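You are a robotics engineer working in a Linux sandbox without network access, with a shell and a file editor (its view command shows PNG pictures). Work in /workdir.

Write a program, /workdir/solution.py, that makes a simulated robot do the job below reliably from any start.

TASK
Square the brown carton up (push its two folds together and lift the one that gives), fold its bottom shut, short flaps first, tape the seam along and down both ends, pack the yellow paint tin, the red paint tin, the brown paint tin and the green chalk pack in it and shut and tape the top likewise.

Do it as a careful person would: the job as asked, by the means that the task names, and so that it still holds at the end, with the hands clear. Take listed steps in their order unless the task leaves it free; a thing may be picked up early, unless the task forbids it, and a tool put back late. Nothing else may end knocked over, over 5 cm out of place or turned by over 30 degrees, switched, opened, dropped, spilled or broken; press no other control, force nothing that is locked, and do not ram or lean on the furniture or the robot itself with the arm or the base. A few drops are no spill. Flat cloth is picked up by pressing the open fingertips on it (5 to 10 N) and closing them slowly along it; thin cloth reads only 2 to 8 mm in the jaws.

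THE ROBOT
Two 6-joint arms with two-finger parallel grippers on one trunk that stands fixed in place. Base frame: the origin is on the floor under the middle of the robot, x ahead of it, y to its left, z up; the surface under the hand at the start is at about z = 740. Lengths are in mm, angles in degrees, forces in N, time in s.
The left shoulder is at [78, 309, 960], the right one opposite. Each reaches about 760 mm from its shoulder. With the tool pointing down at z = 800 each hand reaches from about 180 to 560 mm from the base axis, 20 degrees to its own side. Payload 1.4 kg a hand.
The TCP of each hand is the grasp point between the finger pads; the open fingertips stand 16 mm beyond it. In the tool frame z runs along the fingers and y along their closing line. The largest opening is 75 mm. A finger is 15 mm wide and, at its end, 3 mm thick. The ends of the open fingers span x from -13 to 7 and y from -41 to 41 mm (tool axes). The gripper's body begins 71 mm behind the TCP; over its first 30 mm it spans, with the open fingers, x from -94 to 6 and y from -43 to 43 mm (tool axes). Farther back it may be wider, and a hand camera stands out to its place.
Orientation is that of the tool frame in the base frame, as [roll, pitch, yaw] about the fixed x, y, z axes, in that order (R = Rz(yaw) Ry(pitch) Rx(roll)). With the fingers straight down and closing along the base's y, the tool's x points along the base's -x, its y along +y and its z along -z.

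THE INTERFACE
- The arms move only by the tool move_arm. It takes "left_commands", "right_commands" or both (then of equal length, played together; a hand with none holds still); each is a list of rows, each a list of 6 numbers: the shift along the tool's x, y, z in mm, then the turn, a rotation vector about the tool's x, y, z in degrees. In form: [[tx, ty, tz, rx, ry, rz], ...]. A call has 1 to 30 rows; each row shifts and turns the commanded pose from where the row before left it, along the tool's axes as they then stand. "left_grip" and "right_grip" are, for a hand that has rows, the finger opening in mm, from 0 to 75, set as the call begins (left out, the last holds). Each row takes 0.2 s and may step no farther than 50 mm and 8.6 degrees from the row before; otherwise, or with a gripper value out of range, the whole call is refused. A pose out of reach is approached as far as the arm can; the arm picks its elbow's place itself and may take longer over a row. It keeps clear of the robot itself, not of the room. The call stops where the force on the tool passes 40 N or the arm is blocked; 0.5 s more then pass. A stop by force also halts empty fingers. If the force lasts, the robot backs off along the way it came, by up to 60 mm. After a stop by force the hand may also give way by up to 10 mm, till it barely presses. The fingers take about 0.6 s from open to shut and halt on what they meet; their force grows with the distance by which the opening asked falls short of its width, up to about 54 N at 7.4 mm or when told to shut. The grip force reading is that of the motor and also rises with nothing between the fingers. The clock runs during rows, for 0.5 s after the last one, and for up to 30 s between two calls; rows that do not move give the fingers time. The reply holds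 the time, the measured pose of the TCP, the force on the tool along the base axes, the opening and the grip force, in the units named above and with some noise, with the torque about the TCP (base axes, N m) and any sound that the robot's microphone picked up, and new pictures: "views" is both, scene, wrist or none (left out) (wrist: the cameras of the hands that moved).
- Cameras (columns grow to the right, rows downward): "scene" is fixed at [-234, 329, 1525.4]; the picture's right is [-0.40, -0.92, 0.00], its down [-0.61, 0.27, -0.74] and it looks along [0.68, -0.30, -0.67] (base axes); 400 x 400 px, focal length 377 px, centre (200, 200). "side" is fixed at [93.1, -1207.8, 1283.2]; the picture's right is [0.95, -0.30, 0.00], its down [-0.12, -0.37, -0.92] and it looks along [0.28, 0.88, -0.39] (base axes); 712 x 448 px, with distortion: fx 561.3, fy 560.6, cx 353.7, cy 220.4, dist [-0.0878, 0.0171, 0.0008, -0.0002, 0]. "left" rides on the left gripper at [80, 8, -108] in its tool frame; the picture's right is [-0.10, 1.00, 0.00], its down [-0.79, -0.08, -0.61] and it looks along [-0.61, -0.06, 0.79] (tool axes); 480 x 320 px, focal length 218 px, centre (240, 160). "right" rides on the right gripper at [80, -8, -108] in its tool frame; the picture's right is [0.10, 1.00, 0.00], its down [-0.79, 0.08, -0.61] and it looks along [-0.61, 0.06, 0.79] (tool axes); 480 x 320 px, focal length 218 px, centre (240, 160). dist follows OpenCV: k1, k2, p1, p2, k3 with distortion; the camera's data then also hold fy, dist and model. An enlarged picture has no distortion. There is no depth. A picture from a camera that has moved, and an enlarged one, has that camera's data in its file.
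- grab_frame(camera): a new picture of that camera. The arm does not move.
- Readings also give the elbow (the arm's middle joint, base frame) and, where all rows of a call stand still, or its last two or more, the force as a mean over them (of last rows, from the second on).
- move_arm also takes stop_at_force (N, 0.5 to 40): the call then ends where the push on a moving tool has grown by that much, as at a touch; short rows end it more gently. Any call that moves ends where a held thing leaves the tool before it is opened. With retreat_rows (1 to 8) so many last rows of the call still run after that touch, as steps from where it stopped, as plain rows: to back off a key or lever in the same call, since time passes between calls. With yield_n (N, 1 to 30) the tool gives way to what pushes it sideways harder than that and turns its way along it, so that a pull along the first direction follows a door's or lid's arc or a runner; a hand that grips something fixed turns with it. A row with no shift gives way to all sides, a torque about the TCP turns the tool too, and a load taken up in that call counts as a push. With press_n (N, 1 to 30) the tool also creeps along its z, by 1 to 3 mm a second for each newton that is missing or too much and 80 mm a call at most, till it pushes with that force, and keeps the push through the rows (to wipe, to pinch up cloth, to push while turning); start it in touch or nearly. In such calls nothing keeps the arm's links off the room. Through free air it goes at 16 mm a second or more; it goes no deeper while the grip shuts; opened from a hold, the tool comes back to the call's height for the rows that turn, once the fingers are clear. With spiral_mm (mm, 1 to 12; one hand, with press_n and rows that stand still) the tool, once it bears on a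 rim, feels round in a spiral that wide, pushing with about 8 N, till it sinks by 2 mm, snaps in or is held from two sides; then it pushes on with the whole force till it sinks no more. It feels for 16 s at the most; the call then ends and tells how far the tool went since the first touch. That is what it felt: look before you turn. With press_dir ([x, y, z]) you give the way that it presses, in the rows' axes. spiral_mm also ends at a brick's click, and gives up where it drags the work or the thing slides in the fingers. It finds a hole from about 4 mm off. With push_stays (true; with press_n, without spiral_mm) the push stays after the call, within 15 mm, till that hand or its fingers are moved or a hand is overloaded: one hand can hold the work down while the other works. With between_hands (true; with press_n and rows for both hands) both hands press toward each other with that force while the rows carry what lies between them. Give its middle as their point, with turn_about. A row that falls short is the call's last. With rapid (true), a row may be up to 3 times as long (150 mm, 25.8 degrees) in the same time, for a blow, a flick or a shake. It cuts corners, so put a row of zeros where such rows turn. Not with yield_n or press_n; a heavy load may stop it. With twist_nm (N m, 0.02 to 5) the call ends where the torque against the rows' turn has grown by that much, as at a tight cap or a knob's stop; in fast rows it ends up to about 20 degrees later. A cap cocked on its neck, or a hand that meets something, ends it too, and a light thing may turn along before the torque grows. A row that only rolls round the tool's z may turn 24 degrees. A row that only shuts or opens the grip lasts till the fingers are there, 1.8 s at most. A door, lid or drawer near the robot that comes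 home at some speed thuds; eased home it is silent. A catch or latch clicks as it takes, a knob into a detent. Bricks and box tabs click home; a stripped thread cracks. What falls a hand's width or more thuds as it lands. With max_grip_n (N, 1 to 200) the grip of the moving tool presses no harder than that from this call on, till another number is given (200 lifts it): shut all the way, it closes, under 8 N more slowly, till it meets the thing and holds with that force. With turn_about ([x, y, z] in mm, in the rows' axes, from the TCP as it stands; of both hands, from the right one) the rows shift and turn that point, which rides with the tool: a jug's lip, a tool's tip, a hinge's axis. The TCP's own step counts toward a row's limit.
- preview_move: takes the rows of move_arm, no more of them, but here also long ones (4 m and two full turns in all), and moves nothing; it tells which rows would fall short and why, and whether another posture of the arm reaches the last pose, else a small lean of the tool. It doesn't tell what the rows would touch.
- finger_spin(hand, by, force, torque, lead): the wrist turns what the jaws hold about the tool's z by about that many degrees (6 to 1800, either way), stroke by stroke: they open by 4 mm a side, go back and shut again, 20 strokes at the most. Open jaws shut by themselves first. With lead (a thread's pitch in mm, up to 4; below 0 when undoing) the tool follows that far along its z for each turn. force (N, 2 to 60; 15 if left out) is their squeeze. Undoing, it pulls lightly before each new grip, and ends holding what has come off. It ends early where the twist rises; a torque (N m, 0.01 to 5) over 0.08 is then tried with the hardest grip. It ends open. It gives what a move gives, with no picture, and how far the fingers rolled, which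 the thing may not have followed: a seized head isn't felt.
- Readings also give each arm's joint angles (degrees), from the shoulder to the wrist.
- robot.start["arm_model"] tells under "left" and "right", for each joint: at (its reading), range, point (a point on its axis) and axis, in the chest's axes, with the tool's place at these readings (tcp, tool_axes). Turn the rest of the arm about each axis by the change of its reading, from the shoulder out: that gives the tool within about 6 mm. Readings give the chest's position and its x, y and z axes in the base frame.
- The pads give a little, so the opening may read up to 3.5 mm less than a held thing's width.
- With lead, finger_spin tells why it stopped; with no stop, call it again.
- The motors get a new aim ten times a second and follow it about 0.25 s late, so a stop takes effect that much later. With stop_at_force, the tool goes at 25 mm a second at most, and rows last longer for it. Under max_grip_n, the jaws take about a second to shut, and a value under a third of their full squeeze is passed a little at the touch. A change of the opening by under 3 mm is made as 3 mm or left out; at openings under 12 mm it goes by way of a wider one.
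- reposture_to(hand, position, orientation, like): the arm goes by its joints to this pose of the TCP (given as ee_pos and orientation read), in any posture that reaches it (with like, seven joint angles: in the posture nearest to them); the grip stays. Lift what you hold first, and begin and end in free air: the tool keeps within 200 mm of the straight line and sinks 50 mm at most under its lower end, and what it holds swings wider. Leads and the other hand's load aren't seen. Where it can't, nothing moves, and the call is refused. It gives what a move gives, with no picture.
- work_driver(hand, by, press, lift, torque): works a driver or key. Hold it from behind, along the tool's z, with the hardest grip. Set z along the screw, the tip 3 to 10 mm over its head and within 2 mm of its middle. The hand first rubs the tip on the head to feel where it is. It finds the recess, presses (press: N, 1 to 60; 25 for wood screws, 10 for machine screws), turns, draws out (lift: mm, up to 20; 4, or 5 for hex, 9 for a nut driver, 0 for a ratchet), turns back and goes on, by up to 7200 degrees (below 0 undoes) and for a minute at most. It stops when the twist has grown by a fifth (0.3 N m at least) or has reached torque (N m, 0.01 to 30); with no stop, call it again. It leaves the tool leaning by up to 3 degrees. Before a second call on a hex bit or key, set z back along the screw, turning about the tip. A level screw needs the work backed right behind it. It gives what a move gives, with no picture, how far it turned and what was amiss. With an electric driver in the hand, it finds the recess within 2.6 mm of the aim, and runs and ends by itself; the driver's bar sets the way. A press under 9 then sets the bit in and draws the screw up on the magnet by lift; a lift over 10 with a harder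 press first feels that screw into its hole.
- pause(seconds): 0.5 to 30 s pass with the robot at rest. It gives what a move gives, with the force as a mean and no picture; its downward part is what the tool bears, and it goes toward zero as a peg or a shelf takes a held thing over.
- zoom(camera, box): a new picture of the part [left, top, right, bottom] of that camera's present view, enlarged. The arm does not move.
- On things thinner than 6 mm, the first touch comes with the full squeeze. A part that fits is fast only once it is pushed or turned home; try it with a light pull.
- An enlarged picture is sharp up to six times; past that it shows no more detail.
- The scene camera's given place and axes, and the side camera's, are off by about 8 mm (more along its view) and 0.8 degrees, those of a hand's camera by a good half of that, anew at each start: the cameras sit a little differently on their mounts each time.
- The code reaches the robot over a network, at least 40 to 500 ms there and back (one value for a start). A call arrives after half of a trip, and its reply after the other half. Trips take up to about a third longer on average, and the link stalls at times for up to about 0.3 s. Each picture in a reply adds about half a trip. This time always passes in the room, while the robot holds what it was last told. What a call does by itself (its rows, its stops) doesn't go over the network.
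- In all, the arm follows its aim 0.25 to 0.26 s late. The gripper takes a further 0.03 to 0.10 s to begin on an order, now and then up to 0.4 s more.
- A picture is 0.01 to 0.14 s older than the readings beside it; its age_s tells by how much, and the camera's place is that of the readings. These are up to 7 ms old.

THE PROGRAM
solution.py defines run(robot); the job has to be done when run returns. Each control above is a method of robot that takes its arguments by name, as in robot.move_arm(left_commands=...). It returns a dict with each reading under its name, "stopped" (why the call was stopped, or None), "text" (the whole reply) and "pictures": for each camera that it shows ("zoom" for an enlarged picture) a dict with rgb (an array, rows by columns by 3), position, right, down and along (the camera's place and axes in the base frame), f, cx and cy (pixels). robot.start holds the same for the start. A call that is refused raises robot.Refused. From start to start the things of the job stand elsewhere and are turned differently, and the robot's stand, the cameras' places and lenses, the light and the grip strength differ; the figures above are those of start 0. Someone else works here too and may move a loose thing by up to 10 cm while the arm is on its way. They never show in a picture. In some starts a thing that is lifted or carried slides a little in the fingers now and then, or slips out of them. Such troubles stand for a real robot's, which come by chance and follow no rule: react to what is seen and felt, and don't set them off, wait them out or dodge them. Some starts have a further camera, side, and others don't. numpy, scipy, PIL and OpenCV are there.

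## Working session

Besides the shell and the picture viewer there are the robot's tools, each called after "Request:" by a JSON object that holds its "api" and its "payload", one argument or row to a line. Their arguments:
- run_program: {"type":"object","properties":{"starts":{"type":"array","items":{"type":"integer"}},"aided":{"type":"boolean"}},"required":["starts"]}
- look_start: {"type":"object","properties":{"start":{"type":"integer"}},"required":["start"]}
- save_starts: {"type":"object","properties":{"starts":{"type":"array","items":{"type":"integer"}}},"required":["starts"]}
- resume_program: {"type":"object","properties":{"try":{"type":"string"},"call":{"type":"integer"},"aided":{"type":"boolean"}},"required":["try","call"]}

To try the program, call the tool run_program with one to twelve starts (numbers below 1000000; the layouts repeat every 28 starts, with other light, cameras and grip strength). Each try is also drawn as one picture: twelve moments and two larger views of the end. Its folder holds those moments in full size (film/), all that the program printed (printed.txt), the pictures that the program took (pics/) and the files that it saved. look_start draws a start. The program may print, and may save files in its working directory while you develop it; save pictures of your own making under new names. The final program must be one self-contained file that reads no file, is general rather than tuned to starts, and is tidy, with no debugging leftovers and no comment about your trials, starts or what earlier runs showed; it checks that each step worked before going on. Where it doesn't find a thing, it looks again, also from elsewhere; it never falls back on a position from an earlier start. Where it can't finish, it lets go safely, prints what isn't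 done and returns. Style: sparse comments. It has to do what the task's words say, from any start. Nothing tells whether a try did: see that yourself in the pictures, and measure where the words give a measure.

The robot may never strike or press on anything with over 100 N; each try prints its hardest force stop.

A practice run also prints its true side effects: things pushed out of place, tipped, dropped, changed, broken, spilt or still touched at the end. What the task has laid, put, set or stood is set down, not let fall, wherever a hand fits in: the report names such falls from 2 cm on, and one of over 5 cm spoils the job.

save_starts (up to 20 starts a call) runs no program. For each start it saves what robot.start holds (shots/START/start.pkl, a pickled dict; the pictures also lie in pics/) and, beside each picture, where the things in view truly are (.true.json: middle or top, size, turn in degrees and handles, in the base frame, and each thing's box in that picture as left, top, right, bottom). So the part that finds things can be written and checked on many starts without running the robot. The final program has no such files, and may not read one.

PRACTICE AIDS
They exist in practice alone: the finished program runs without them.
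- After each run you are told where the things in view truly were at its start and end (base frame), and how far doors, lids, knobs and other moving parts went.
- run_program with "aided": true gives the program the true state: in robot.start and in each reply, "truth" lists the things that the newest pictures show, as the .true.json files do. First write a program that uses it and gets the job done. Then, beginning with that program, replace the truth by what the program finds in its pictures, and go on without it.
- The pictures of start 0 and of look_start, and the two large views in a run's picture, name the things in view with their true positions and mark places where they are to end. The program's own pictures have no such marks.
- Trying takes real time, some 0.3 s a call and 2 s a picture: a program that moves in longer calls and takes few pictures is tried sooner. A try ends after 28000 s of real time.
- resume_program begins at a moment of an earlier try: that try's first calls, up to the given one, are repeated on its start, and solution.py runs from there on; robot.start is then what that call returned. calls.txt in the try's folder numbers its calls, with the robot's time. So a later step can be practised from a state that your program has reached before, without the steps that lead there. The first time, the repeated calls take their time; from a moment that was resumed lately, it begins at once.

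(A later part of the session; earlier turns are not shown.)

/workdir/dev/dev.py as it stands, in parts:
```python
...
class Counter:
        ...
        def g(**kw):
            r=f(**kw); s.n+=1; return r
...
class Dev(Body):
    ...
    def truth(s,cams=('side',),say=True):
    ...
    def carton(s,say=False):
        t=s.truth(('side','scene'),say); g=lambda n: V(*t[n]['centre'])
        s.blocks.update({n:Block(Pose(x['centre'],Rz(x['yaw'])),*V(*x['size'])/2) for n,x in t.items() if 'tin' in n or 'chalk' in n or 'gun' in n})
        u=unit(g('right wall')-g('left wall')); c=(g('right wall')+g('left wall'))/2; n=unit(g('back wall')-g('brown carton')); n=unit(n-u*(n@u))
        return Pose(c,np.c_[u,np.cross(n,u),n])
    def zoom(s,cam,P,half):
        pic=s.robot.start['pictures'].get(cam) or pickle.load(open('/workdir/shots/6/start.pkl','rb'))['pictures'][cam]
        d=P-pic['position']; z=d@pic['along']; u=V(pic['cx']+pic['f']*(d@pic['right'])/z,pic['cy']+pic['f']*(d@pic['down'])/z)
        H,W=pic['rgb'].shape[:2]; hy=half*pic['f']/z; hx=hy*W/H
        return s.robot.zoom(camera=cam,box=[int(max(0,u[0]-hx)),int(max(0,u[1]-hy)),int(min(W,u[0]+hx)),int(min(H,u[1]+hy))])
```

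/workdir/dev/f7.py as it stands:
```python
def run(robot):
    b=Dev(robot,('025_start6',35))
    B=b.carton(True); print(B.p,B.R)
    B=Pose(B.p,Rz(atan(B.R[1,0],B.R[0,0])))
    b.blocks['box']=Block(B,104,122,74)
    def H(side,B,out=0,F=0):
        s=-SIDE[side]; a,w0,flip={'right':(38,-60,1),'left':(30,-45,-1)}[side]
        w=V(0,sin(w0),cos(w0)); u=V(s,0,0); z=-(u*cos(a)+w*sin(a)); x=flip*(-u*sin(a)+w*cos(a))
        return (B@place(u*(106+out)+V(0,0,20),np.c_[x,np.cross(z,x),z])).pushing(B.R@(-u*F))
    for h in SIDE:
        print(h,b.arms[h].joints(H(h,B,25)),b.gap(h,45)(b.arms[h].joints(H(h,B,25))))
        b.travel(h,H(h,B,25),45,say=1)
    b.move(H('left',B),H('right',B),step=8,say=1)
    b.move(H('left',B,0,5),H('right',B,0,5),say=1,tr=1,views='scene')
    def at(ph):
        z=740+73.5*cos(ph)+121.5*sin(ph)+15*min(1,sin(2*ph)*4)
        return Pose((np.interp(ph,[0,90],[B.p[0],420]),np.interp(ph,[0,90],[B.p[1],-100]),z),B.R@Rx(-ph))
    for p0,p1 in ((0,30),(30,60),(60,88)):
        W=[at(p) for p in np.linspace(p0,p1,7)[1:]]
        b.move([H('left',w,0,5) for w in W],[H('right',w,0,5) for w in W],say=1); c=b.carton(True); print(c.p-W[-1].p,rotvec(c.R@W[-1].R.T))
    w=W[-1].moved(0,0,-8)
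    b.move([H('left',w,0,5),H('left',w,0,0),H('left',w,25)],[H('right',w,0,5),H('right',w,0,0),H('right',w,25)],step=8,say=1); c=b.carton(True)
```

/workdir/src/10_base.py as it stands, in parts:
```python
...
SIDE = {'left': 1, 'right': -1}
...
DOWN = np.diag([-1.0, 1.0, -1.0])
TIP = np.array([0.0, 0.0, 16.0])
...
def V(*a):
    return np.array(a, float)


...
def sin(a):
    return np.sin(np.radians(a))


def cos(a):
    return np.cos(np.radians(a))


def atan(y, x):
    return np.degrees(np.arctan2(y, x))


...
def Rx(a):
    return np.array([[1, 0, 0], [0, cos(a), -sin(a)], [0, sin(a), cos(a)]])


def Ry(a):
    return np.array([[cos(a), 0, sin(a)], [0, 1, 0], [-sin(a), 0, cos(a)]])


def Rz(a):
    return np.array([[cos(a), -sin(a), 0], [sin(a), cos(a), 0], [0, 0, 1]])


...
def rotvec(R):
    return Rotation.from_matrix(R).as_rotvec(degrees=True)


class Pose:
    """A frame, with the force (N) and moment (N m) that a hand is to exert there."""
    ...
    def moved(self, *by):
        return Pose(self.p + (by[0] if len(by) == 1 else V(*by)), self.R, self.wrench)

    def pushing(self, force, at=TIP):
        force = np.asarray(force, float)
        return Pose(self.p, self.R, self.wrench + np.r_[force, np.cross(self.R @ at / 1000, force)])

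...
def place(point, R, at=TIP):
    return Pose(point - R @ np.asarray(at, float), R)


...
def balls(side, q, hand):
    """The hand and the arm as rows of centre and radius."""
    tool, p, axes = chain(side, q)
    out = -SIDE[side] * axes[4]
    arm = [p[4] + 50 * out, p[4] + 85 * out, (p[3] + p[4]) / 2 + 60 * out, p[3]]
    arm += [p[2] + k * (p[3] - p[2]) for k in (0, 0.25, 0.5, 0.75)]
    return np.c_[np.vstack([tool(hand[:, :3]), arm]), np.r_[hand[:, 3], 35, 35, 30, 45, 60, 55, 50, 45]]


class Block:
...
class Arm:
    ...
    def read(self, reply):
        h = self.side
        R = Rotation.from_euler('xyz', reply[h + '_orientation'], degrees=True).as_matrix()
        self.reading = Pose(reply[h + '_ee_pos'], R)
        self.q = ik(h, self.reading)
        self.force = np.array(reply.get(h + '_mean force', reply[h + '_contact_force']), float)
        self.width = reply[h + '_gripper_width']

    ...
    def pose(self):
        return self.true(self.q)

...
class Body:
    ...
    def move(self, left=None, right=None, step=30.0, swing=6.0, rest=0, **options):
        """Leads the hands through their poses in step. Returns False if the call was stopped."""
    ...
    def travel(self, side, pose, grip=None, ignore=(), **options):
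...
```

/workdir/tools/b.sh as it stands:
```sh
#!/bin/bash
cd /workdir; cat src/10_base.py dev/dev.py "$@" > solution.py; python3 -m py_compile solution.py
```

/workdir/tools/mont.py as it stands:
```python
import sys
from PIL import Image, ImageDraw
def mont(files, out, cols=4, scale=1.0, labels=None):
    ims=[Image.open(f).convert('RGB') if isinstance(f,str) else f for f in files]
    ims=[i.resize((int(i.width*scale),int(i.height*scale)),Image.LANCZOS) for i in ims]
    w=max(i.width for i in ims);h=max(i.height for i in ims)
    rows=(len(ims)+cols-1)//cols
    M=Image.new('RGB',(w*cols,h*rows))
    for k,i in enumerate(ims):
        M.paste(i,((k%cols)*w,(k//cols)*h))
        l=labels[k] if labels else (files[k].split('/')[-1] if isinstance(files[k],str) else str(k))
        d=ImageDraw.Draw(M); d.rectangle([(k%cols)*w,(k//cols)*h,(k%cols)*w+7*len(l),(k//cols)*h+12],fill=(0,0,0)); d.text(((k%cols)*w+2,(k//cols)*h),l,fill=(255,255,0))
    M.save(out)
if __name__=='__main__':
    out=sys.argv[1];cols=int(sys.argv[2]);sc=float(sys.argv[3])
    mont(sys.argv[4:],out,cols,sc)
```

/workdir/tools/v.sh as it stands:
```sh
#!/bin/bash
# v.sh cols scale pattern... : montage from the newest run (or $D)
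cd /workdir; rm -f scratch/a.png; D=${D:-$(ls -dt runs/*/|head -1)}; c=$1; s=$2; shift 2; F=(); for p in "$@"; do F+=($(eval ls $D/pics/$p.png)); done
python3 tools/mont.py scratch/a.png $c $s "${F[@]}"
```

View /workdir/scratch/a.png

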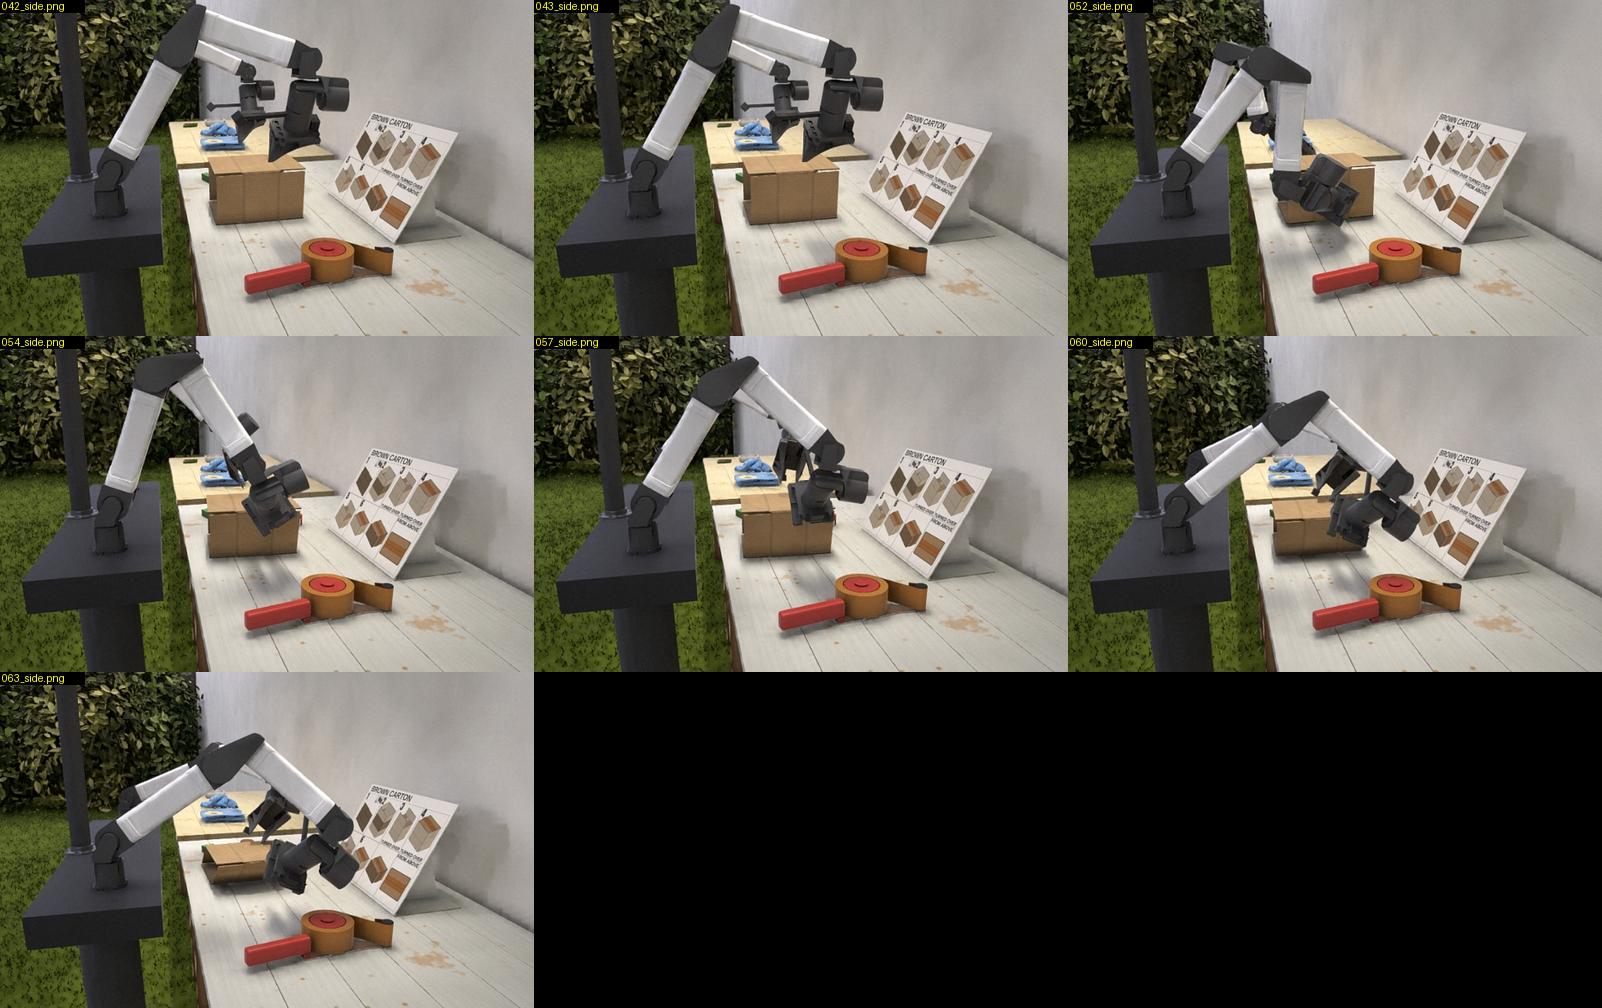

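```bash
cd /workdir; sed -i 's/    out = -SIDE\[side\] \* axes\[4\]/    out = SIDE[side] * axes[4]/' src/10_base.py
python3 - <<'E'
s=open('dev/f7.py').read()
i=s.index("    b.move(H('left',B,0,5)")
s=s[:i]+"""    F=6
    b.move(H('left',B,0,F),H('right',B,0,F),say=1,tr=1); b.zoom('side',B.p,130); b.zoom('scene',B.p,200)
    def at(ph,lift):
        z=740+73.5*cos(ph)+121.5*sin(ph)+lift
        return Pose((np.interp(ph,[0,90],[B.p[0],420]),np.interp(ph,[0,90],[B.p[1],-100]),z),B.R@Rx(-ph))
    for p,l in ((0,8),(0,20),(5,20),(12,20),(20,20)):
        w=at(p,l)
        b.move(H('left',w,0,F),H('right',w,0,F),step=8,swing=3,say=1); c=b.carton(True); print(c.p-w.p,rotvec(c.R@w.R.T))
"""
open('dev/f7.py','w').write(s)
E
tools/b.sh dev/f7.py
```

```text
(no output)
```

Request:
{"api": "resume_program", "payload": {
  "try": "025_start6",
  "call": 35,
  "aided": true
}}

```text
start 6: the program ran to its end; ended at 57 s after 25 calls; force stops 0; side effects: carton right is still touched; carton left is still touched; carton right bottom is still touched; picture: runs/027_start6/film.png
truly, at the start (base frame, mm): brown carton middle [420.0, -60.0, 742.0], turned -90.0 degrees; yellow paint tin middle [457.0, 199.0, 759.0], turned 2.0 degrees; brown carton inside top [375.0, -60.0, 813.0], turned -90.0 degrees; red paint tin middle [604.0, 130.0, 759.0], turned -175.0 degrees; brown paint tin middle [474.0, 302.0, 759.0], turned -159.0 degrees; green chalk pack middle [342.0, 296.0, 753.0], turned -70.0 degrees; brown carton left bottom flap middle [338.0, -30.0, 748.0], turned to 0.0 degrees (shut 90.0, open 0.0); brown carton front bottom flap middle [334.0, -60.0, 742.0], turned to 0.0 degrees (shut 90.0, open 0.0); brown carton left wall middle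 [420.0, -30.0, 748.0], turned to 2.0 degrees (shut 90.0, open 0.0); brown carton back bottom flap middle [334.0, -200.0, 751.0], turned to 0.0 degrees (shut 90.0, open 0.0); brown carton right bottom flap middle [338.0, -230.0, 744.0], turned to -0.0 degrees (shut 90.0, open 0.0); brown carton back wall middle [420.0, -200.0, 751.0], turned to 178.0 degrees (shut 90.0, open 0.0); brown carton left top flap middle [502.0, -30.0, 748.0], turned to 0.0 degrees (shut 90.0, open 0.0); brown carton front top flap middle [506.0, -60.0, 742.0], turned to 0.0 degrees (shut 90.0, open 0.0); brown carton right wall middle [420.0, -230.0, 744.0], turned to 2.0 degrees (shut 90.0, open 0.0); brown carton back top flap middle [506.0, -200.0, 751.0], turned to 0.0 degrees (shut 90.0, open 0.0)
truly, at the end (base frame, mm): brown carton middle [434.0, -35.0, 783.0], turned -80.0 degrees; yellow paint tin middle [457.0, 199.0, 759.0], turned 2.0 degrees; red paint tin middle [604.0, 130.0, 759.0], turned -175.0 degrees; brown paint tin middle [474.0, 302.0, 759.0], turned -159.0 degrees; green chalk pack middle [342.0, 296.0, 753.0], turned -70.0 degrees; brown carton right bottom flap middle [372.0, -152.0, 894.0], turned to -0.0 degrees (shut 90.0, open 0.0); brown carton right wall middle [453.0, -139.0, 893.0], turned to 55.3 degrees (shut 90.0, open 0.0); brown carton left wall middle [422.0, 45.0, 813.0], turned to 55.3 degrees (shut 90.0, open 0.0); brown carton back wall middle [440.0, -59.0, 923.0], turned to 124.7 degrees (shut 90.0, open 0.0); brown carton back bottom flap middle [355.0, -73.0, 925.0], turned to 0.0 degrees (shut 90.0, open 0.0); brown carton left bottom flap middle [341.0, 32.0, 814.0], turned to 0.0 degrees (shut 90.0, open 0.0); brown carton left top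 flap middle [503.0, 58.0, 812.0], turned to 0.0 degrees (shut 90.0, open 0.0); brown carton right top flap middle [534.0, -126.0, 892.0], turned to -0.0 degrees (shut 90.0, open 0.0); brown carton back top flap middle [526.0, -45.0, 922.0], turned to 0.0 degrees (shut 90.0, open 0.0); brown carton front bottom flap middle [349.0, -48.0, 784.0], turned to 1.0 degrees (shut 90.0, open 0.0); brown carton front top flap middle [520.0, -21.0, 781.0], turned to 0.0 degrees (shut 90.0, open 0.0)
truly, parts that move: brown carton left bottom flap turns from 90 (shut) to 0 (open) degrees: 0 at the start, 0 to 0 on the way, 0 at the end; brown carton front bottom flap turns from 90 (shut) to 0 (open) degrees: 0 at the start, 0 to 1 on the way, 1 at the end; brown carton left wall turns from 90 (shut) to 0 (open) degrees: 2 at the start, 2 to 85.9 on the way, 55.3 at the end; brown carton back bottom flap turns from 90 (shut) to 0 (open) degrees: 0 at the start, 0 to 0 on the way, 0 at the end; brown carton right bottom flap turns from 90 (shut) to 0 (open) degrees: -0 at the start, -0 to -0 on the way, -0 at the end; brown carton back wall turns from 90 (shut) to 0 (open) degrees: 178 at the start, 94.2 to 178 on the way, 124.7 at the end; brown carton left top flap turns from 90 (shut) to 0 (open) degrees: 0 at the start, 0 to 0 on the way, 0 at the end; brown carton front top flap turns from 90 (shut) to 0 (open) degrees: 0 at the start, 0 to 0 on the way, 0 at the end
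  T 37 brown[423, -36, 742]y-91t0 red t[454, -456, 769]y10t0 th=85
[423.  -42.  813.5] [[-0.  1.  0.]
 [-1. -0. -0.]
 [-0. -0.  1.]]
left [ 16.1  25.6 145.5 -47.1  41.4 -72.2] 21.463297157508805
  39 l p [417.7 102.2 839.4] err [-2.5 -0.8  0.3] rot [-0.1  0.4 -0.3] F [0.9 2.2 3.7] w 45.0
right [ -8.   38.2 146.2 -60.7  32.8  81.3] 26.479638330531174
  40 r p [ 411.7 -187.3  837.5] err [ 0.  -1.9 -0.9] rot [-0.1  0.4 -0.7] F [ 2.3 -0.7 -0.6] w 45.4
  41 l p [420.7  83.5 835.8] err [ 1.   5.5 -3.4] rot [0.8 0.4 1.2] F [-1.1  4.   3.1] w 45.0
  41 r p [ 413.6 -163.6  836.1] err [ 1.5 -3.2 -2.3] rot [-0.1  0.4 -1.1] F [ 1.1 -4.1  3.4] w 45.4
  42 l p [410.1  66.1 840. ] err [ -9.6 -11.8   0.8] rot [-0.8  0.3 -2.8] F [-2.9  3.9  0.3] w 45.0
  42 r p [ 405.3 -153.   838.1] err [-6.8  7.4 -0.3] rot [0.6 0.7 1.7] F [-0.1 -1.3 -2.1] w 45.4
  T 43 brown[431, -38, 783]y-85t24 th=57
  46 l p [410.8  63.2 852.5] err [ -8.9 -14.7   5.3] rot [-1.7 -0.7 -3.3] F [-2.4  1.6 -3.5] w 45.0
  46 r p [ 404.2 -152.6  845. ] err [-7.9  7.8 -1.4] rot [0.9 1.5 1.7] F [ 2.9 -2.9 -1. ] w 45.4
  T 48 brown[433, -37, 784]y-84t25 th=56
[10.5 -5.  34. ] [-24.7  -1.1   6.9]
  49 l p [412.6  61.8 866.7] err [ -7.1 -16.2   7.6] rot [-1.9 -1.2 -3.5] F [-0.7  0.8 -2.5] w 45.0
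  49 r p [ 405.7 -152.4  858.2] err [-6.4  8.  -0.2] rot [0.7 0.7 1.8] F [ 2.  -1.9 -3.5] w 45.4
  T 51 brown[433, -36, 786]y-84t26 th=55
[10.5 -4.  23.5] [-25.7  -1.1   7. ]
  52 l p [413.5  57.2 878.7] err [ -8.3 -17.5   8.8] rot [-2.2 -1.6 -4.2] F [-0.1  1.3 -3.7] w 45.0
  52 r p [ 407.9 -156.   871.2] err [-6.3  7.7  1.8] rot [1.  0.4 2.4] F [ 0.   0.9 -3.4] w 45.4
  T 54 brown[433, -36, 787]y-84t27 th=53
[11.2 -1.3 14.2] [-26.1  -6.    7.8]
  55 l p [415.5  51.4 891.5] err [ -9.3 -18.7   8. ] rot [-2.6 -1.2 -4.4] F [-1.   1.  -3.6] w 45.0
  55 r p [ 410.8 -160.6  884.4] err [-6.4  7.7  1.1] rot [1.2 0.5 2.3] F [-1.   1.3 -4.7] w 45.4
  T 57 brown[438, -33, 785]y-81t26 th=53
[17.4  3.7 -1.7] [-24.3 -13.7  13. ]
  58 l p [417.8  48.2 901.4] err [-10.3 -16.7   4.8] rot [-2.1 -0.5 -3.6] F [-2.6  0.5 -4.5] w 45.2
  58 r p [ 414.  -164.6  898.6] err [-6.5  8.9  1.7] rot [1.5 0.4 1.9] F [-1.7  0.8 -2.8] w 45.4
  T 60 brown[434, -35, 783]y-80t24 th=55
[ 15.2   7.9 -17.6] [-21.6 -20.5  14.3]
```

```bash
cd /workdir; tools/v.sh 2 1 '*zoom*'
```

```text
(no output)
```

View /workdir/scratch/a.png

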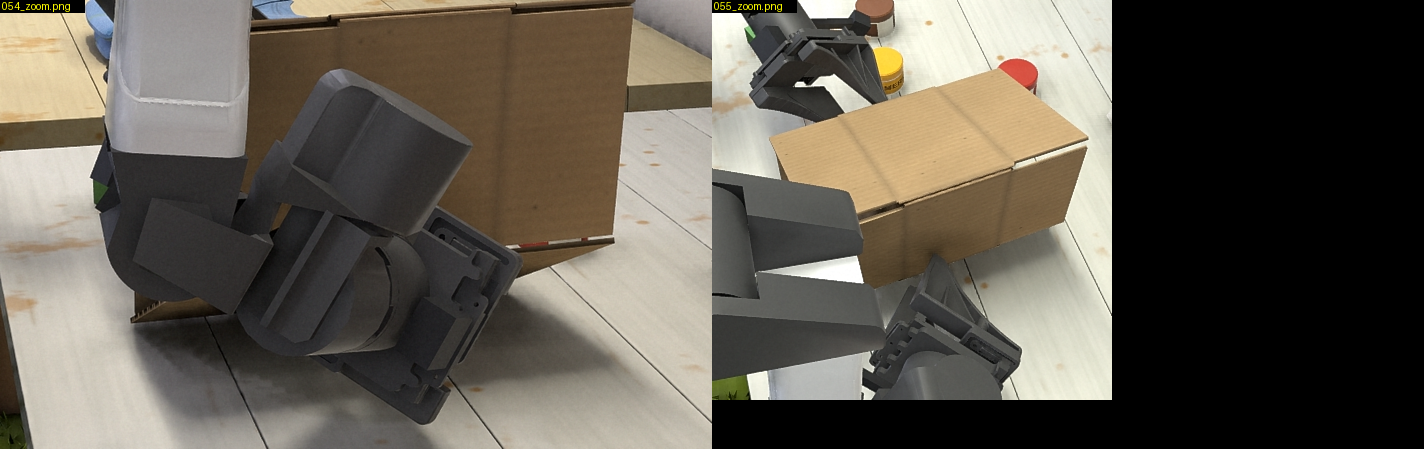

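```bash
cd /workdir; python3 - <<'E'
s=open('dev/f7.py').read()
i=s.index("    for h in SIDE:\n        print")
s=s[:i]+"""    def rep(tag):
        t=b.truth(say=False); g=lambda n: V(*t[n]['centre'])
        print(tag,'Lw',g('left wall'),'Rw',g('right wall'),'th',t['left wall']['now'],'| L',b.left.pose(TIP),b.left.force,'R',b.right.pose(TIP),b.right.force,b.reply['time_s'])
    b.move(H('left',B,8),H('right',B,8),step=8); rep('out8')
    for o in (5,3,1,-1):
        b.move(H('left',B,o),H('right',B,o),step=8); rep(f'out{o}')
    w=B.moved(0,0,25)
    b.move(H('left',w,o),H('right',w,o),step=8); rep('lift')
    for k in range(2):
        b.robot.pause(seconds=2); rep('wait')
    for o in (-2,-3,-4,-6):
        b.move(H('left',w,o),H('right',w,o),step=8); rep(f'out{o}')
"""
s=s.replace("('025_start6',35)","('027_start6',40)").replace("B=b.carton(True); print(B.p,B.R)","B=b.carton()")
open('dev/f8.py','w').write(s)
E
tools/b.sh dev/f8.py
```

```text
(no output)
```

Request:
{"api": "resume_program", "payload": {
  "try": "027_start6",
  "call": 40,
  "aided": true
}}

```text
start 6: the program ran to its end; ended at 64 s after 26 calls; force stops 0; side effects: carton right is still touched; carton left is still touched; picture: runs/028_start6/film.png
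truly, at the start (base frame, mm): brown carton middle [420.0, -60.0, 742.0], turned -90.0 degrees; yellow paint tin middle [457.0, 199.0, 759.0], turned 2.0 degrees; brown carton inside top [375.0, -60.0, 813.0], turned -90.0 degrees; red paint tin middle [604.0, 130.0, 759.0], turned -175.0 degrees; brown paint tin middle [474.0, 302.0, 759.0], turned -159.0 degrees; green chalk pack middle [342.0, 296.0, 753.0], turned -70.0 degrees; brown carton left bottom flap middle [338.0, -30.0, 748.0], turned to 0.0 degrees (shut 90.0, open 0.0); brown carton front bottom flap middle [334.0, -60.0, 742.0], turned to 0.0 degrees (shut 90.0, open 0.0); brown carton left wall middle [420.0, -30.0, 748.0], turned to 2.0 degrees (shut 90.0, open 0.0); brown carton back bottom flap middle [334.0, -200.0, 751.0], turned to 0.0 degrees (shut 90.0, open 0.0); brown carton right bottom flap middle [338.0, -230.0, 744.0], turned to -0.0 degrees (shut 90.0, open 0.0); brown carton back wall middle [420.0, -200.0, 751.0], turned to 178.0 degrees (shut 90.0, open 0.0); brown carton left top flap middle [502.0, -30.0, 748.0], turned to 0.0 degrees (shut 90.0, open 0.0); brown carton front top flap middle [506.0, -60.0, 742.0], turned to 0.0 degrees (shut 90.0, open 0.0); brown carton right wall middle [420.0, -230.0, 744.0], turned to 2.0 degrees (shut 90.0, open 0.0); brown carton back top flap middle [506.0, -200.0, 751.0], turned to 0.0 degrees (shut 90.0, open 0.0)
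truly, at the end (base frame, mm): brown carton middle [428.0, -38.0, 742.0], turned -88.0 degrees; yellow paint tin middle [457.0, 199.0, 759.0], turned 2.0 degrees; red paint tin middle [604.0, 130.0, 759.0], turned -175.0 degrees; brown paint tin middle [474.0, 302.0, 759.0], turned -159.0 degrees; green chalk pack middle [342.0, 296.0, 753.0], turned -70.0 degrees; brown carton left wall middle [424.0, 60.0, 814.0], turned to 86.9 degrees (shut 90.0, open 0.0); brown carton right wall middle [432.0, -143.0, 814.0], turned to 86.9 degrees (shut 90.0, open 0.0); brown carton right bottom flap middle [350.0, -147.0, 814.0], turned to -0.0 degrees (shut 90.0, open 0.0); brown carton left top flap middle [506.0, 64.0, 814.0], turned to 0.0 degrees (shut 90.0, open 0.0); brown carton left bottom flap middle [341.0, 57.0, 814.0], turned to 0.0 degrees (shut 90.0, open 0.0); brown carton right top flap middle [515.0, -140.0, 814.0], turned to -0.0 degrees (shut 90.0, open 0.0); brown carton back wall middle [428.0, -45.0, 886.0], turned to 93.1 degrees (shut 90.0, open 0.0); brown carton back bottom flap middle [342.0, -48.0, 886.0], turned to 0.0 degrees (shut 90.0, open 0.0); brown carton back top flap middle [514.0, -41.0, 886.0], turned to 0.0 degrees (shut 90.0, open 0.0); brown carton front bottom flap middle [342.0, -42.0, 743.0], turned to 1.0 degrees (shut 90.0, open 0.0); brown carton front top flap middle [514.0, -34.0, 742.0], turned to 0.0 degrees (shut 90.0, open 0.0)
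truly, parts that move: brown carton left bottom flap turns from 90 (shut) to 0 (open) degrees: 0 at the start, 0 to 0 on the way, 0 at the end; brown carton front bottom flap turns from 90 (shut) to 0 (open) degrees: 0 at the start, 0 to 1 on the way, 1 at the end; brown carton left wall turns from 90 (shut) to 0 (open) degrees: 2 at the start, 2 to 86.9 on the way, 86.9 at the end; brown carton back bottom flap turns from 90 (shut) to 0 (open) degrees: 0 at the start, 0 to 0 on the way, 0 at the end; brown carton right bottom flap turns from 90 (shut) to 0 (open) degrees: -0 at the start, -0 to -0 on the way, -0 at the end; brown carton back wall turns from 90 (shut) to 0 (open) degrees: 178 at the start, 93.1 to 178 on the way, 93.1 at the end; brown carton left top flap turns from 90 (shut) to 0 (open) degrees: 0 at the start, 0 to 0 on the way, 0 at the end; brown carton front top flap turns from 90 (shut) to 0 (open) degrees: 0 at the start, 0 to 0 on the way, 0 at the end
out8 Lw [425.  59. 814.] Rw [ 421. -145.  813.] th 84.4 | L [423.   71.1 832.9] [-3.3  1.1 -0.3] R [ 418.6 -154.5  832.5] [ 0.5 -2.   2.8] 49.1
out5 Lw [425.  59. 814.] Rw [ 422. -145.  813.] th 84.3 | L [423.8  70.3 831.2] [-3.3  3.2  3.6] R [ 419.9 -153.9  832.4] [ 0.8 -3.2  2.1] 50.0
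out3 Lw [424.  59. 814.] Rw [ 432. -145.  813.] th 85.1 | L [423.3  69.4 830. ] [-3.3  3.6  2.8] R [ 420.3 -152.6  831.5] [ 0.2 -1.9  2.5] 50.9
out1 Lw [424.  59. 814.] Rw [ 434. -145.  813.] th 85.5 | L [425.   69.6 829.6] [-2.9  4.2  2.1] R [ 421.5 -151.8  831.3] [-0.2 -3.1  2. ] 52.0
out-1 Lw [424.  59. 814.] Rw [ 434. -144.  813.] th 85.9 | L [425.5  70.  827.8] [-0.4  3.  -1.5] R [ 423.2 -151.   831.2] [ 1.2 -3.6  2.2] 53.0
lift Lw [424.  60. 814.] Rw [ 433. -143.  813.] th 86.6 | L [426.5  70.3 852.7] [-0.3  3.5 -2.9] R [ 423.6 -150.8  856.3] [ 2.4 -2.6 -4.9] 54.5
wait Lw [424.  60. 814.] Rw [ 433. -143.  813.] th 86.6 | L [426.5  70.3 852.7] [-0.3  3.5 -2.9] R [ 423.6 -150.8  856.3] [ 2.4 -2.6 -4.9] 54.5
wait Lw [424.  60. 814.] Rw [ 432. -143.  813.] th 86.6 | L [426.5  70.3 852.7] [-0.3  3.5 -2.9] R [ 423.6 -150.8  856.3] [ 2.4 -2.6 -4.9] 54.5
out-2 Lw [424.  60. 814.] Rw [ 432. -143.  813.] th 86.6 | L [427.4  70.3 852.8] [-0.1  3.2 -1.9] R [ 423.4 -150.8  856.2] [ 1.7 -3.5 -3.6] 60.8
out-3 Lw [424.  60. 814.] Rw [ 433. -143.  813.] th 86.7 | L [428.8  70.  853.5] [-1.   4.1 -1. ] R [ 424.  -150.8  856. ] [ 0.8 -4.2 -2.5] 61.6
out-4 Lw [424.  60. 814.] Rw [ 433. -144.  813.] th 86.7 | L [429.4  69.9 853.4] [-2.5  4.8 -1.1] R [ 424.8 -150.5  855.6] [ 1.8 -4.5 -2.5] 62.5
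out-6 Lw [424.  60. 814.] Rw [ 432. -143.  814.] th 86.9 | L [430.5  70.5 853. ] [-2.4  5.6  1.1] R [ 425.7 -149.4  855.2] [ 1.6 -5.1 -1.6] 63.4
```

```bash
cd /workdir; cat > dev/f9.py <<'E'
def run(robot):
    b=Dev(robot,('025_start6',35))
    def th():
        t=b.truth(say=False); return t['left wall']['now'], t['brown carton']['centre'][:2]
    for name,R,g in (('flat',DOWN,0),('flat open',DOWN,30),('outer',Rx(25)@DOWN,0),('back',Ry(-20)@DOWN,0),('front',Ry(15)@DOWN,0)):
        B=b.carton(); top=B.p[2]+73.5
        P=lambda y,z,N=0: place(V(B.p[0],B.p[1]+y,top+z),R).pushing(V(0,0,-N))
        b.move(right=[P(-30,30),P(-30,6)],right_grip=g); 
        out=[th()]
        b.move(right=[P(-30,0),P(-30,0,3)],step=5); out+=[th()]; f=b.right.force
        b.move(right=P(0,0,3),step=8); out+=[th()]; f2=b.right.force; y=b.right.pose(TIP)[1]-B.p[1]
        b.robot.pause(seconds=3); out+=[th()]
        b.move(right=P(-30,0,3),step=8); out+=[th()]
        b.move(right=P(-30,30)); out+=[th()]
        print(name,[o[0] for o in out],out[0][1],out[-1][1],f,f2,round(y))
E
tools/b.sh dev/f9.py
```

```text
(no output)
```

Request:
{"api": "resume_program", "payload": {
  "try": "025_start6",
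  "call": 35,
  "aided": true
}}

```text
start 6: the program ran to its end; ended at 91 s after 70 calls; force stops 1, the hardest at 40 N; side effects: carton back is still touched; picture: runs/029_start6/film.png
truly, at the start (base frame, mm): brown carton middle [420.0, -60.0, 742.0], turned -90.0 degrees; yellow paint tin middle [457.0, 199.0, 759.0], turned 2.0 degrees; brown carton inside top [375.0, -60.0, 813.0], turned -90.0 degrees; red paint tin middle [604.0, 130.0, 759.0], turned -175.0 degrees; brown paint tin middle [474.0, 302.0, 759.0], turned -159.0 degrees; green chalk pack middle [342.0, 296.0, 753.0], turned -70.0 degrees; brown carton left bottom flap middle [338.0, -30.0, 748.0], turned to 0.0 degrees (shut 90.0, open 0.0); brown carton front bottom flap middle [334.0, -60.0, 742.0], turned to 0.0 degrees (shut 90.0, open 0.0); brown carton left wall middle [420.0, -30.0, 748.0], turned to 2.0 degrees (shut 90.0, open 0.0); brown carton back bottom flap middle [334.0, -200.0, 751.0], turned to 0.0 degrees (shut 90.0, open 0.0); brown carton right bottom flap middle [338.0, -230.0, 744.0], turned to -0.0 degrees (shut 90.0, open 0.0); brown carton back wall middle [420.0, -200.0, 751.0], turned to 178.0 degrees (shut 90.0, open 0.0); brown carton left top flap middle [502.0, -30.0, 748.0], turned to 0.0 degrees (shut 90.0, open 0.0); brown carton front top flap middle [506.0, -60.0, 742.0], turned to 0.0 degrees (shut 90.0, open 0.0); brown carton right wall middle [420.0, -230.0, 744.0], turned to 2.0 degrees (shut 90.0, open 0.0); brown carton back top flap middle [506.0, -200.0, 751.0], turned to 0.0 degrees (shut 90.0, open 0.0)
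truly, at the end (base frame, mm): brown carton middle [407.0, -114.0, 742.0], turned -91.0 degrees; yellow paint tin middle [457.0, 199.0, 759.0], turned 2.0 degrees; brown carton inside top [362.0, -113.0, 813.0], turned -91.0 degrees; red paint tin middle [604.0, 130.0, 759.0], turned -175.0 degrees; brown paint tin middle [474.0, 302.0, 759.0], turned -159.0 degrees; green chalk pack middle [342.0, 296.0, 753.0], turned -70.0 degrees; brown carton back wall middle [409.0, -15.0, 844.0], turned to 45.0 degrees (shut 90.0, open 0.0); brown carton back top flap middle [495.0, -17.0, 844.0], turned to 0.0 degrees (shut 90.0, open 0.0); brown carton left wall middle [410.0, 37.0, 792.0], turned to 135.0 degrees (shut 90.0, open 0.0); brown carton back bottom flap middle [323.0, -13.0, 844.0], turned to 0.0 degrees (shut 90.0, open 0.0); brown carton left top flap middle [493.0, 35.0, 792.0], turned to -0.0 degrees (shut 90.0, open 0.0); brown carton left bottom flap middle [328.0, 38.0, 792.0], turned to -0.0 degrees (shut 90.0, open 0.0); brown carton right wall middle [406.0, -166.0, 794.0], turned to 135.0 degrees (shut 90.0, open 0.0); brown carton front top flap middle [493.0, -116.0, 743.0], turned to 1.4 degrees (shut 90.0, open 0.0); brown carton right top flap middle [488.0, -168.0, 794.0], turned to -0.0 degrees (shut 90.0, open 0.0); brown carton front bottom flap middle [321.0, -112.0, 742.0], turned to 1.0 degrees (shut 90.0, open 0.0)
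truly, parts that move: brown carton left bottom flap turns from 90 (shut) to 0 (open) degrees: 0 at the start, 0 to 0 on the way, -0 at the end; brown carton front bottom flap turns from 90 (shut) to 0 (open) degrees: 0 at the start, 0 to 1 on the way, 1 at the end; brown carton left wall turns from 90 (shut) to 0 (open) degrees: 2 at the start, 2 to 135 on the way, 135 at the end; brown carton back bottom flap turns from 90 (shut) to 0 (open) degrees: 0 at the start, 0 to 0 on the way, 0 at the end; brown carton right bottom flap turns from 90 (shut) to 0 (open) degrees: -0 at the start, -0 to -0 on the way, -0 at the end; brown carton back wall turns from 90 (shut) to 0 (open) degrees: 178 at the start, 45 to 178 on the way, 45 at the end; brown carton left top flap turns from 90 (shut) to 0 (open) degrees: 0 at the start, 0 to 0 on the way, -0 at the end; brown carton front top flap turns from 90 (shut) to 0 (open) degrees: 0 at the start, 0 to 1.7 on the way, 1.4 at the end
flat [85.3, 85.3, 95.4, 95.4, 83.0, 83.0] [423.0, -36.0] [423.0, -36.0] [-8.4 -5.2 -2.3] [-8.2 -6.5 -2.2] -2
flat open [83.0, 82.8, 94.7, 94.7, 81.9, 81.8] [423.0, -36.0] [423.0, -36.0] [4.5 2.4 2.7] [-11.3  -8.5  -3.2] -1
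outer [81.8, 81.5, 93.8, 93.9, 82.2, 82.1] [423.0, -36.0] [423.0, -36.0] [-0.5  0.5  3.1] [-8.1 -3.7  0.6] -1
back [82.1, 82.0, 92.6, 92.7, 80.2, 80.2] [423.0, -36.0] [423.0, -36.0] [2.9 1.6 5.8] [-3.5 -5.7  2.9] -2
LIMIT right [425.5 -77.7 931.5] [ 28.3  61.9  22.8 101.5  86.6  25.8]
LIMIT right [427.1 -78.  931.5] [ 27.4  68.3  -9.9 133.1  84.1  24.4]
LIMIT right [427.1 -78.  907.5] [ 27.4  70.8   3.3 117.5  84.1  24.4]
STOP stopped in row 7 (right hand): the force on the tool passed its limit at 40 N (the readings are from after the stop); the commanded pose is now the measured one
LIMIT right [430.1 -78.3 900. ] [27.7 62.7 29.2 95.9 85.9 25.3]
LIMIT right [427.1 -78.  901.5] [ 27.4  71.4   6.3 113.8  84.1  24.4]
LIMIT right [427.1 -78.  901.5] [ 27.4  71.4   6.3 113.8  84.1  24.4]
LIMIT right [427.1 -70.5 901.5] [ 28.1  71.5   1.3 118.6  84.   25.1]
LIMIT right [427.1 -63.  901.5] [ 28.9  71.6  -3.9 123.6  83.8  25.9]
LIMIT right [427.1 -55.5 901.5] [ 29.6  71.7  -9.2 128.7  83.6  26.6]
LIMIT right [427.1 -48.  901.5] [ 30.4  71.9 -14.7 133.9  83.4  27.3]
LIMIT right [427.1 -55.5 901.5] [ 29.6  71.7  -9.2 128.7  83.6  26.6]
LIMIT right [427.1 -63.  901.5] [ 28.9  71.6  -3.9 123.6  83.8  25.9]
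LIMIT right [427.1 -70.5 901.5] [ 28.1  71.5   1.3 118.6  84.   25.1]
LIMIT right [427.1 -78.  901.5] [ 27.4  71.4   6.3 113.8  84.1  24.4]
LIMIT right [427.1 -78.  931.5] [ 27.4  68.3  -9.9 133.1  84.1  24.4]
front [79.0, 107.5, 135.0, 135.0, 135.0, 135.0] [423.0, -36.0] [407.0, -114.0] [-4.   3.  24.9] [ 3.8  1.1 18.6] 37
```

```bash
cd /workdir; cat > dev/f10.py <<'E'
def run(robot):
    b=Dev(robot)
    def c(): return b.truth(say=False)['brown carton']['centre'][:2]
    for name,R,g,on in (('flat',DOWN,0,1),('outer',Ry(-15)@Rx(25)@DOWN,0,1),('back',Ry(-25)@DOWN,30,1),('table',Ry(-25)@DOWN,30,0)):
        c0=c(); at=V(c0[0],c0[1]-70,752) if on else V(330,-350,740)
        P=lambda y,z,N=0: place(at+V(0,y,z),R).pushing(V(0,0,-N))
        b.move(right=[P(0,50),P(0,8)],right_grip=g)
        for N in (6,20):
            b.move(right=[P(0,0),P(0,0,N)],step=5); out=[]
            for y in (50,-10,0):
                b.move(right=P(y,0,N),step=8); a=b.right
                out+=[(c()[1]-c0[1],round(a.pose(TIP)[1]-at[1]),a.force[1:].round(1).tolist())]
            print(name,N,out)
        b.move(right=P(0,50))
E
tools/b.sh dev/f10.py
```

```text
(no output)
```

Request:
{"api": "run_program", "payload": {
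  "starts": [6],
  "aided": true
}}

```text
start 6: the program ran to its end; ended at 74 s after 68 calls; force stops 0; side effects: none; picture: runs/030_start6/film.png
truly, at the start (base frame, mm): brown carton middle [420.0, -60.0, 742.0], turned -90.0 degrees; yellow paint tin middle [457.0, 199.0, 759.0], turned 2.0 degrees; brown carton inside top [375.0, -60.0, 813.0], turned -90.0 degrees; red paint tin middle [604.0, 130.0, 759.0], turned -175.0 degrees; brown paint tin middle [474.0, 302.0, 759.0], turned -159.0 degrees; green chalk pack middle [342.0, 296.0, 753.0], turned -70.0 degrees; brown carton left bottom flap middle [338.0, -30.0, 748.0], turned to 0.0 degrees (shut 90.0, open 0.0); brown carton front bottom flap middle [334.0, -60.0, 742.0], turned to 0.0 degrees (shut 90.0, open 0.0); brown carton left wall middle [420.0, -30.0, 748.0], turned to 2.0 degrees (shut 90.0, open 0.0); brown carton back bottom flap middle [334.0, -200.0, 751.0], turned to 0.0 degrees (shut 90.0, open 0.0); brown carton right bottom flap middle [338.0, -230.0, 744.0], turned to -0.0 degrees (shut 90.0, open 0.0); brown carton back wall middle [420.0, -200.0, 751.0], turned to 178.0 degrees (shut 90.0, open 0.0); brown carton left top flap middle [502.0, -30.0, 748.0], turned to 0.0 degrees (shut 90.0, open 0.0); brown carton front top flap middle [506.0, -60.0, 742.0], turned to 0.0 degrees (shut 90.0, open 0.0); brown carton right wall middle [420.0, -230.0, 744.0], turned to 2.0 degrees (shut 90.0, open 0.0); brown carton back top flap middle [506.0, -200.0, 751.0], turned to 0.0 degrees (shut 90.0, open 0.0)
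truly, at the end (base frame, mm): brown carton middle [402.0, -57.0, 742.0], turned -91.0 degrees; yellow paint tin middle [457.0, 199.0, 759.0], turned 2.0 degrees; brown carton inside top [358.0, -56.0, 813.0], turned -91.0 degrees; red paint tin middle [604.0, 130.0, 759.0], turned -175.0 degrees; brown paint tin middle [474.0, 302.0, 759.0], turned -159.0 degrees; green chalk pack middle [342.0, 296.0, 753.0], turned -70.0 degrees; brown carton right wall middle [400.0, -227.0, 744.0], turned to 2.0 degrees (shut 90.0, open 0.0); brown carton right bottom flap middle [317.0, -226.0, 744.0], turned to 0.0 degrees (shut 90.0, open 0.0); brown carton back wall middle [400.0, -197.0, 751.0], turned to 178.0 degrees (shut 90.0, open 0.0); brown carton back bottom flap middle [314.0, -196.0, 751.0], turned to 0.0 degrees (shut 90.0, open 0.0); red tape gun middle [454.0, -456.0, 769.0], turned 10.0 degrees; brown carton right top flap middle [482.0, -228.0, 744.0], turned to -0.0 degrees (shut 90.0, open 0.0); brown carton back top flap middle [487.0, -198.0, 751.0], turned to 0.0 degrees (shut 90.0, open 0.0); brown carton front bottom flap middle [316.0, -56.0, 742.0], turned to 0.1 degrees (shut 90.0, open 0.0); brown carton front top flap middle [489.0, -58.0, 742.0], turned to 0.1 degrees (shut 90.0, open 0.0); brown carton left wall middle [403.0, -27.0, 748.0], turned to 2.0 degrees (shut 90.0, open 0.0)
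truly, parts that move: brown carton left bottom flap turns from 90 (shut) to 0 (open) degrees: 0 at the start, 0 to 0 on the way, 0 at the end; brown carton front bottom flap turns from 90 (shut) to 0 (open) degrees: 0 at the start, 0 to 0.1 on the way, 0.1 at the end; brown carton left wall turns from 90 (shut) to 0 (open) degrees: 2 at the start, 2 to 2 on the way, 2 at the end; brown carton back bottom flap turns from 90 (shut) to 0 (open) degrees: 0 at the start, 0 to 0 on the way, 0 at the end; brown carton right bottom flap turns from 90 (shut) to 0 (open) degrees: -0 at the start, -0 to -0 on the way, 0 at the end; brown carton back wall turns from 90 (shut) to 0 (open) degrees: 178 at the start, 178 to 178 on the way, 178 at the end; brown carton left top flap turns from 90 (shut) to 0 (open) degrees: 0 at the start, 0 to 0 on the way, 0 at the end; brown carton front top flap turns from 90 (shut) to 0 (open) degrees: 0 at the start, 0 to 0.1 on the way, 0.1 at the end
flat 6 [(35.0, 38, [-4.9, 4.9]), (-2.0, -4, [5.1, 3.0]), (-2.0, -1, [-3.7, 4.0])]
flat 20 [(-2.0, 5, [-9.1, 19.6]), (-2.0, -2, [5.4, 14.6]), (-2.0, 1, [-2.9, 18.1])]
outer 6 [(41.0, 41, [-5.2, 8.8]), (-2.0, -7, [3.8, 1.9]), (-2.0, -4, [-2.5, 6.7])]
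outer 20 [(-2.0, 0, [-11.6, 31.1]), (-2.0, -8, [6.1, 14.5]), (-2.0, -5, [-1.9, 18.4])]
back 6 [(33.0, 36, [-6.8, 8.7]), (1.0, -1, [3.6, 2.9]), (0.0, 1, [-3.1, 5.5])]
back 20 [(1.0, 5, [-7.9, 24.6]), (1.0, -3, [4.6, 15.8]), (1.0, 1, [-2.8, 18.8])]
table 6 [(19.0, 36, [-4.0, 2.7]), (19.0, 18, [6.6, 8.3]), (19.0, 19, [1.8, 8.0])]
table 20 [(19.0, 11, [-6.9, 3.8]), (19.0, 11, [-4.0, 3.9]), (19.0, 11, [-3.8, 4.0])]
```

```bash
cd /workdir; cat > dev/f8.py <<'E'
def run(robot):
    b=Dev(robot,('025_start6',35))
    def H(side,B,out,F,cfg):
        s=-SIDE[side]; a,w0,flip,g=cfg
        w=V(0,sin(w0),cos(w0)); u=V(s,0,0); z=-(u*cos(a)+w*sin(a)); x=flip*(-u*sin(a)+w*cos(a))
        return (B@place(u*(107+out)+V(0,0,10),np.c_[x,np.cross(z,x),z])).pushing(B.R@(-u*F))
    def rep(tag):
        t=b.truth(say=False); g=lambda n: V(*t[n]['centre'])
        print(tag,'Lw',g('left wall'),'Rw',g('right wall'),'th',t['left wall']['now'],'| L',b.left.pose(TIP),b.left.force,'R',b.right.pose(TIP),b.right.force)
        return t['left wall']['now']
    for cfg in ((42,-20,1,45),(42,-60,1,45)):
        B=b.carton(); B=Pose(B.p,Rz(atan(B.R[1,0],B.R[0,0]))); b.blocks['box']=Block(B,104,122,74)
        for h in SIDE: b.travel(h,H(h,B.moved(0,0,10),25,0,cfg),cfg[3])
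        mv=lambda w,o,F: b.move(H('left',w,o,F,cfg),H('right',w,o,F,cfg),step=8)
        mv(B,0,0); rep('touch')
        for F in (2,4,6):
            mv(B,0,F); rep(f'F{F}')
            mv(B.moved(0,0,20),0,F); t=rep('  lift')
            if F==4: b.zoom('scene',B.p,170); b.zoom('side',B.p,120)
            mv(B,0,F)
            if t<70: break
        mv(B,0,0); mv(B,25,0)
E
tools/b.sh dev/f8.py
```

```text
(no output)
```

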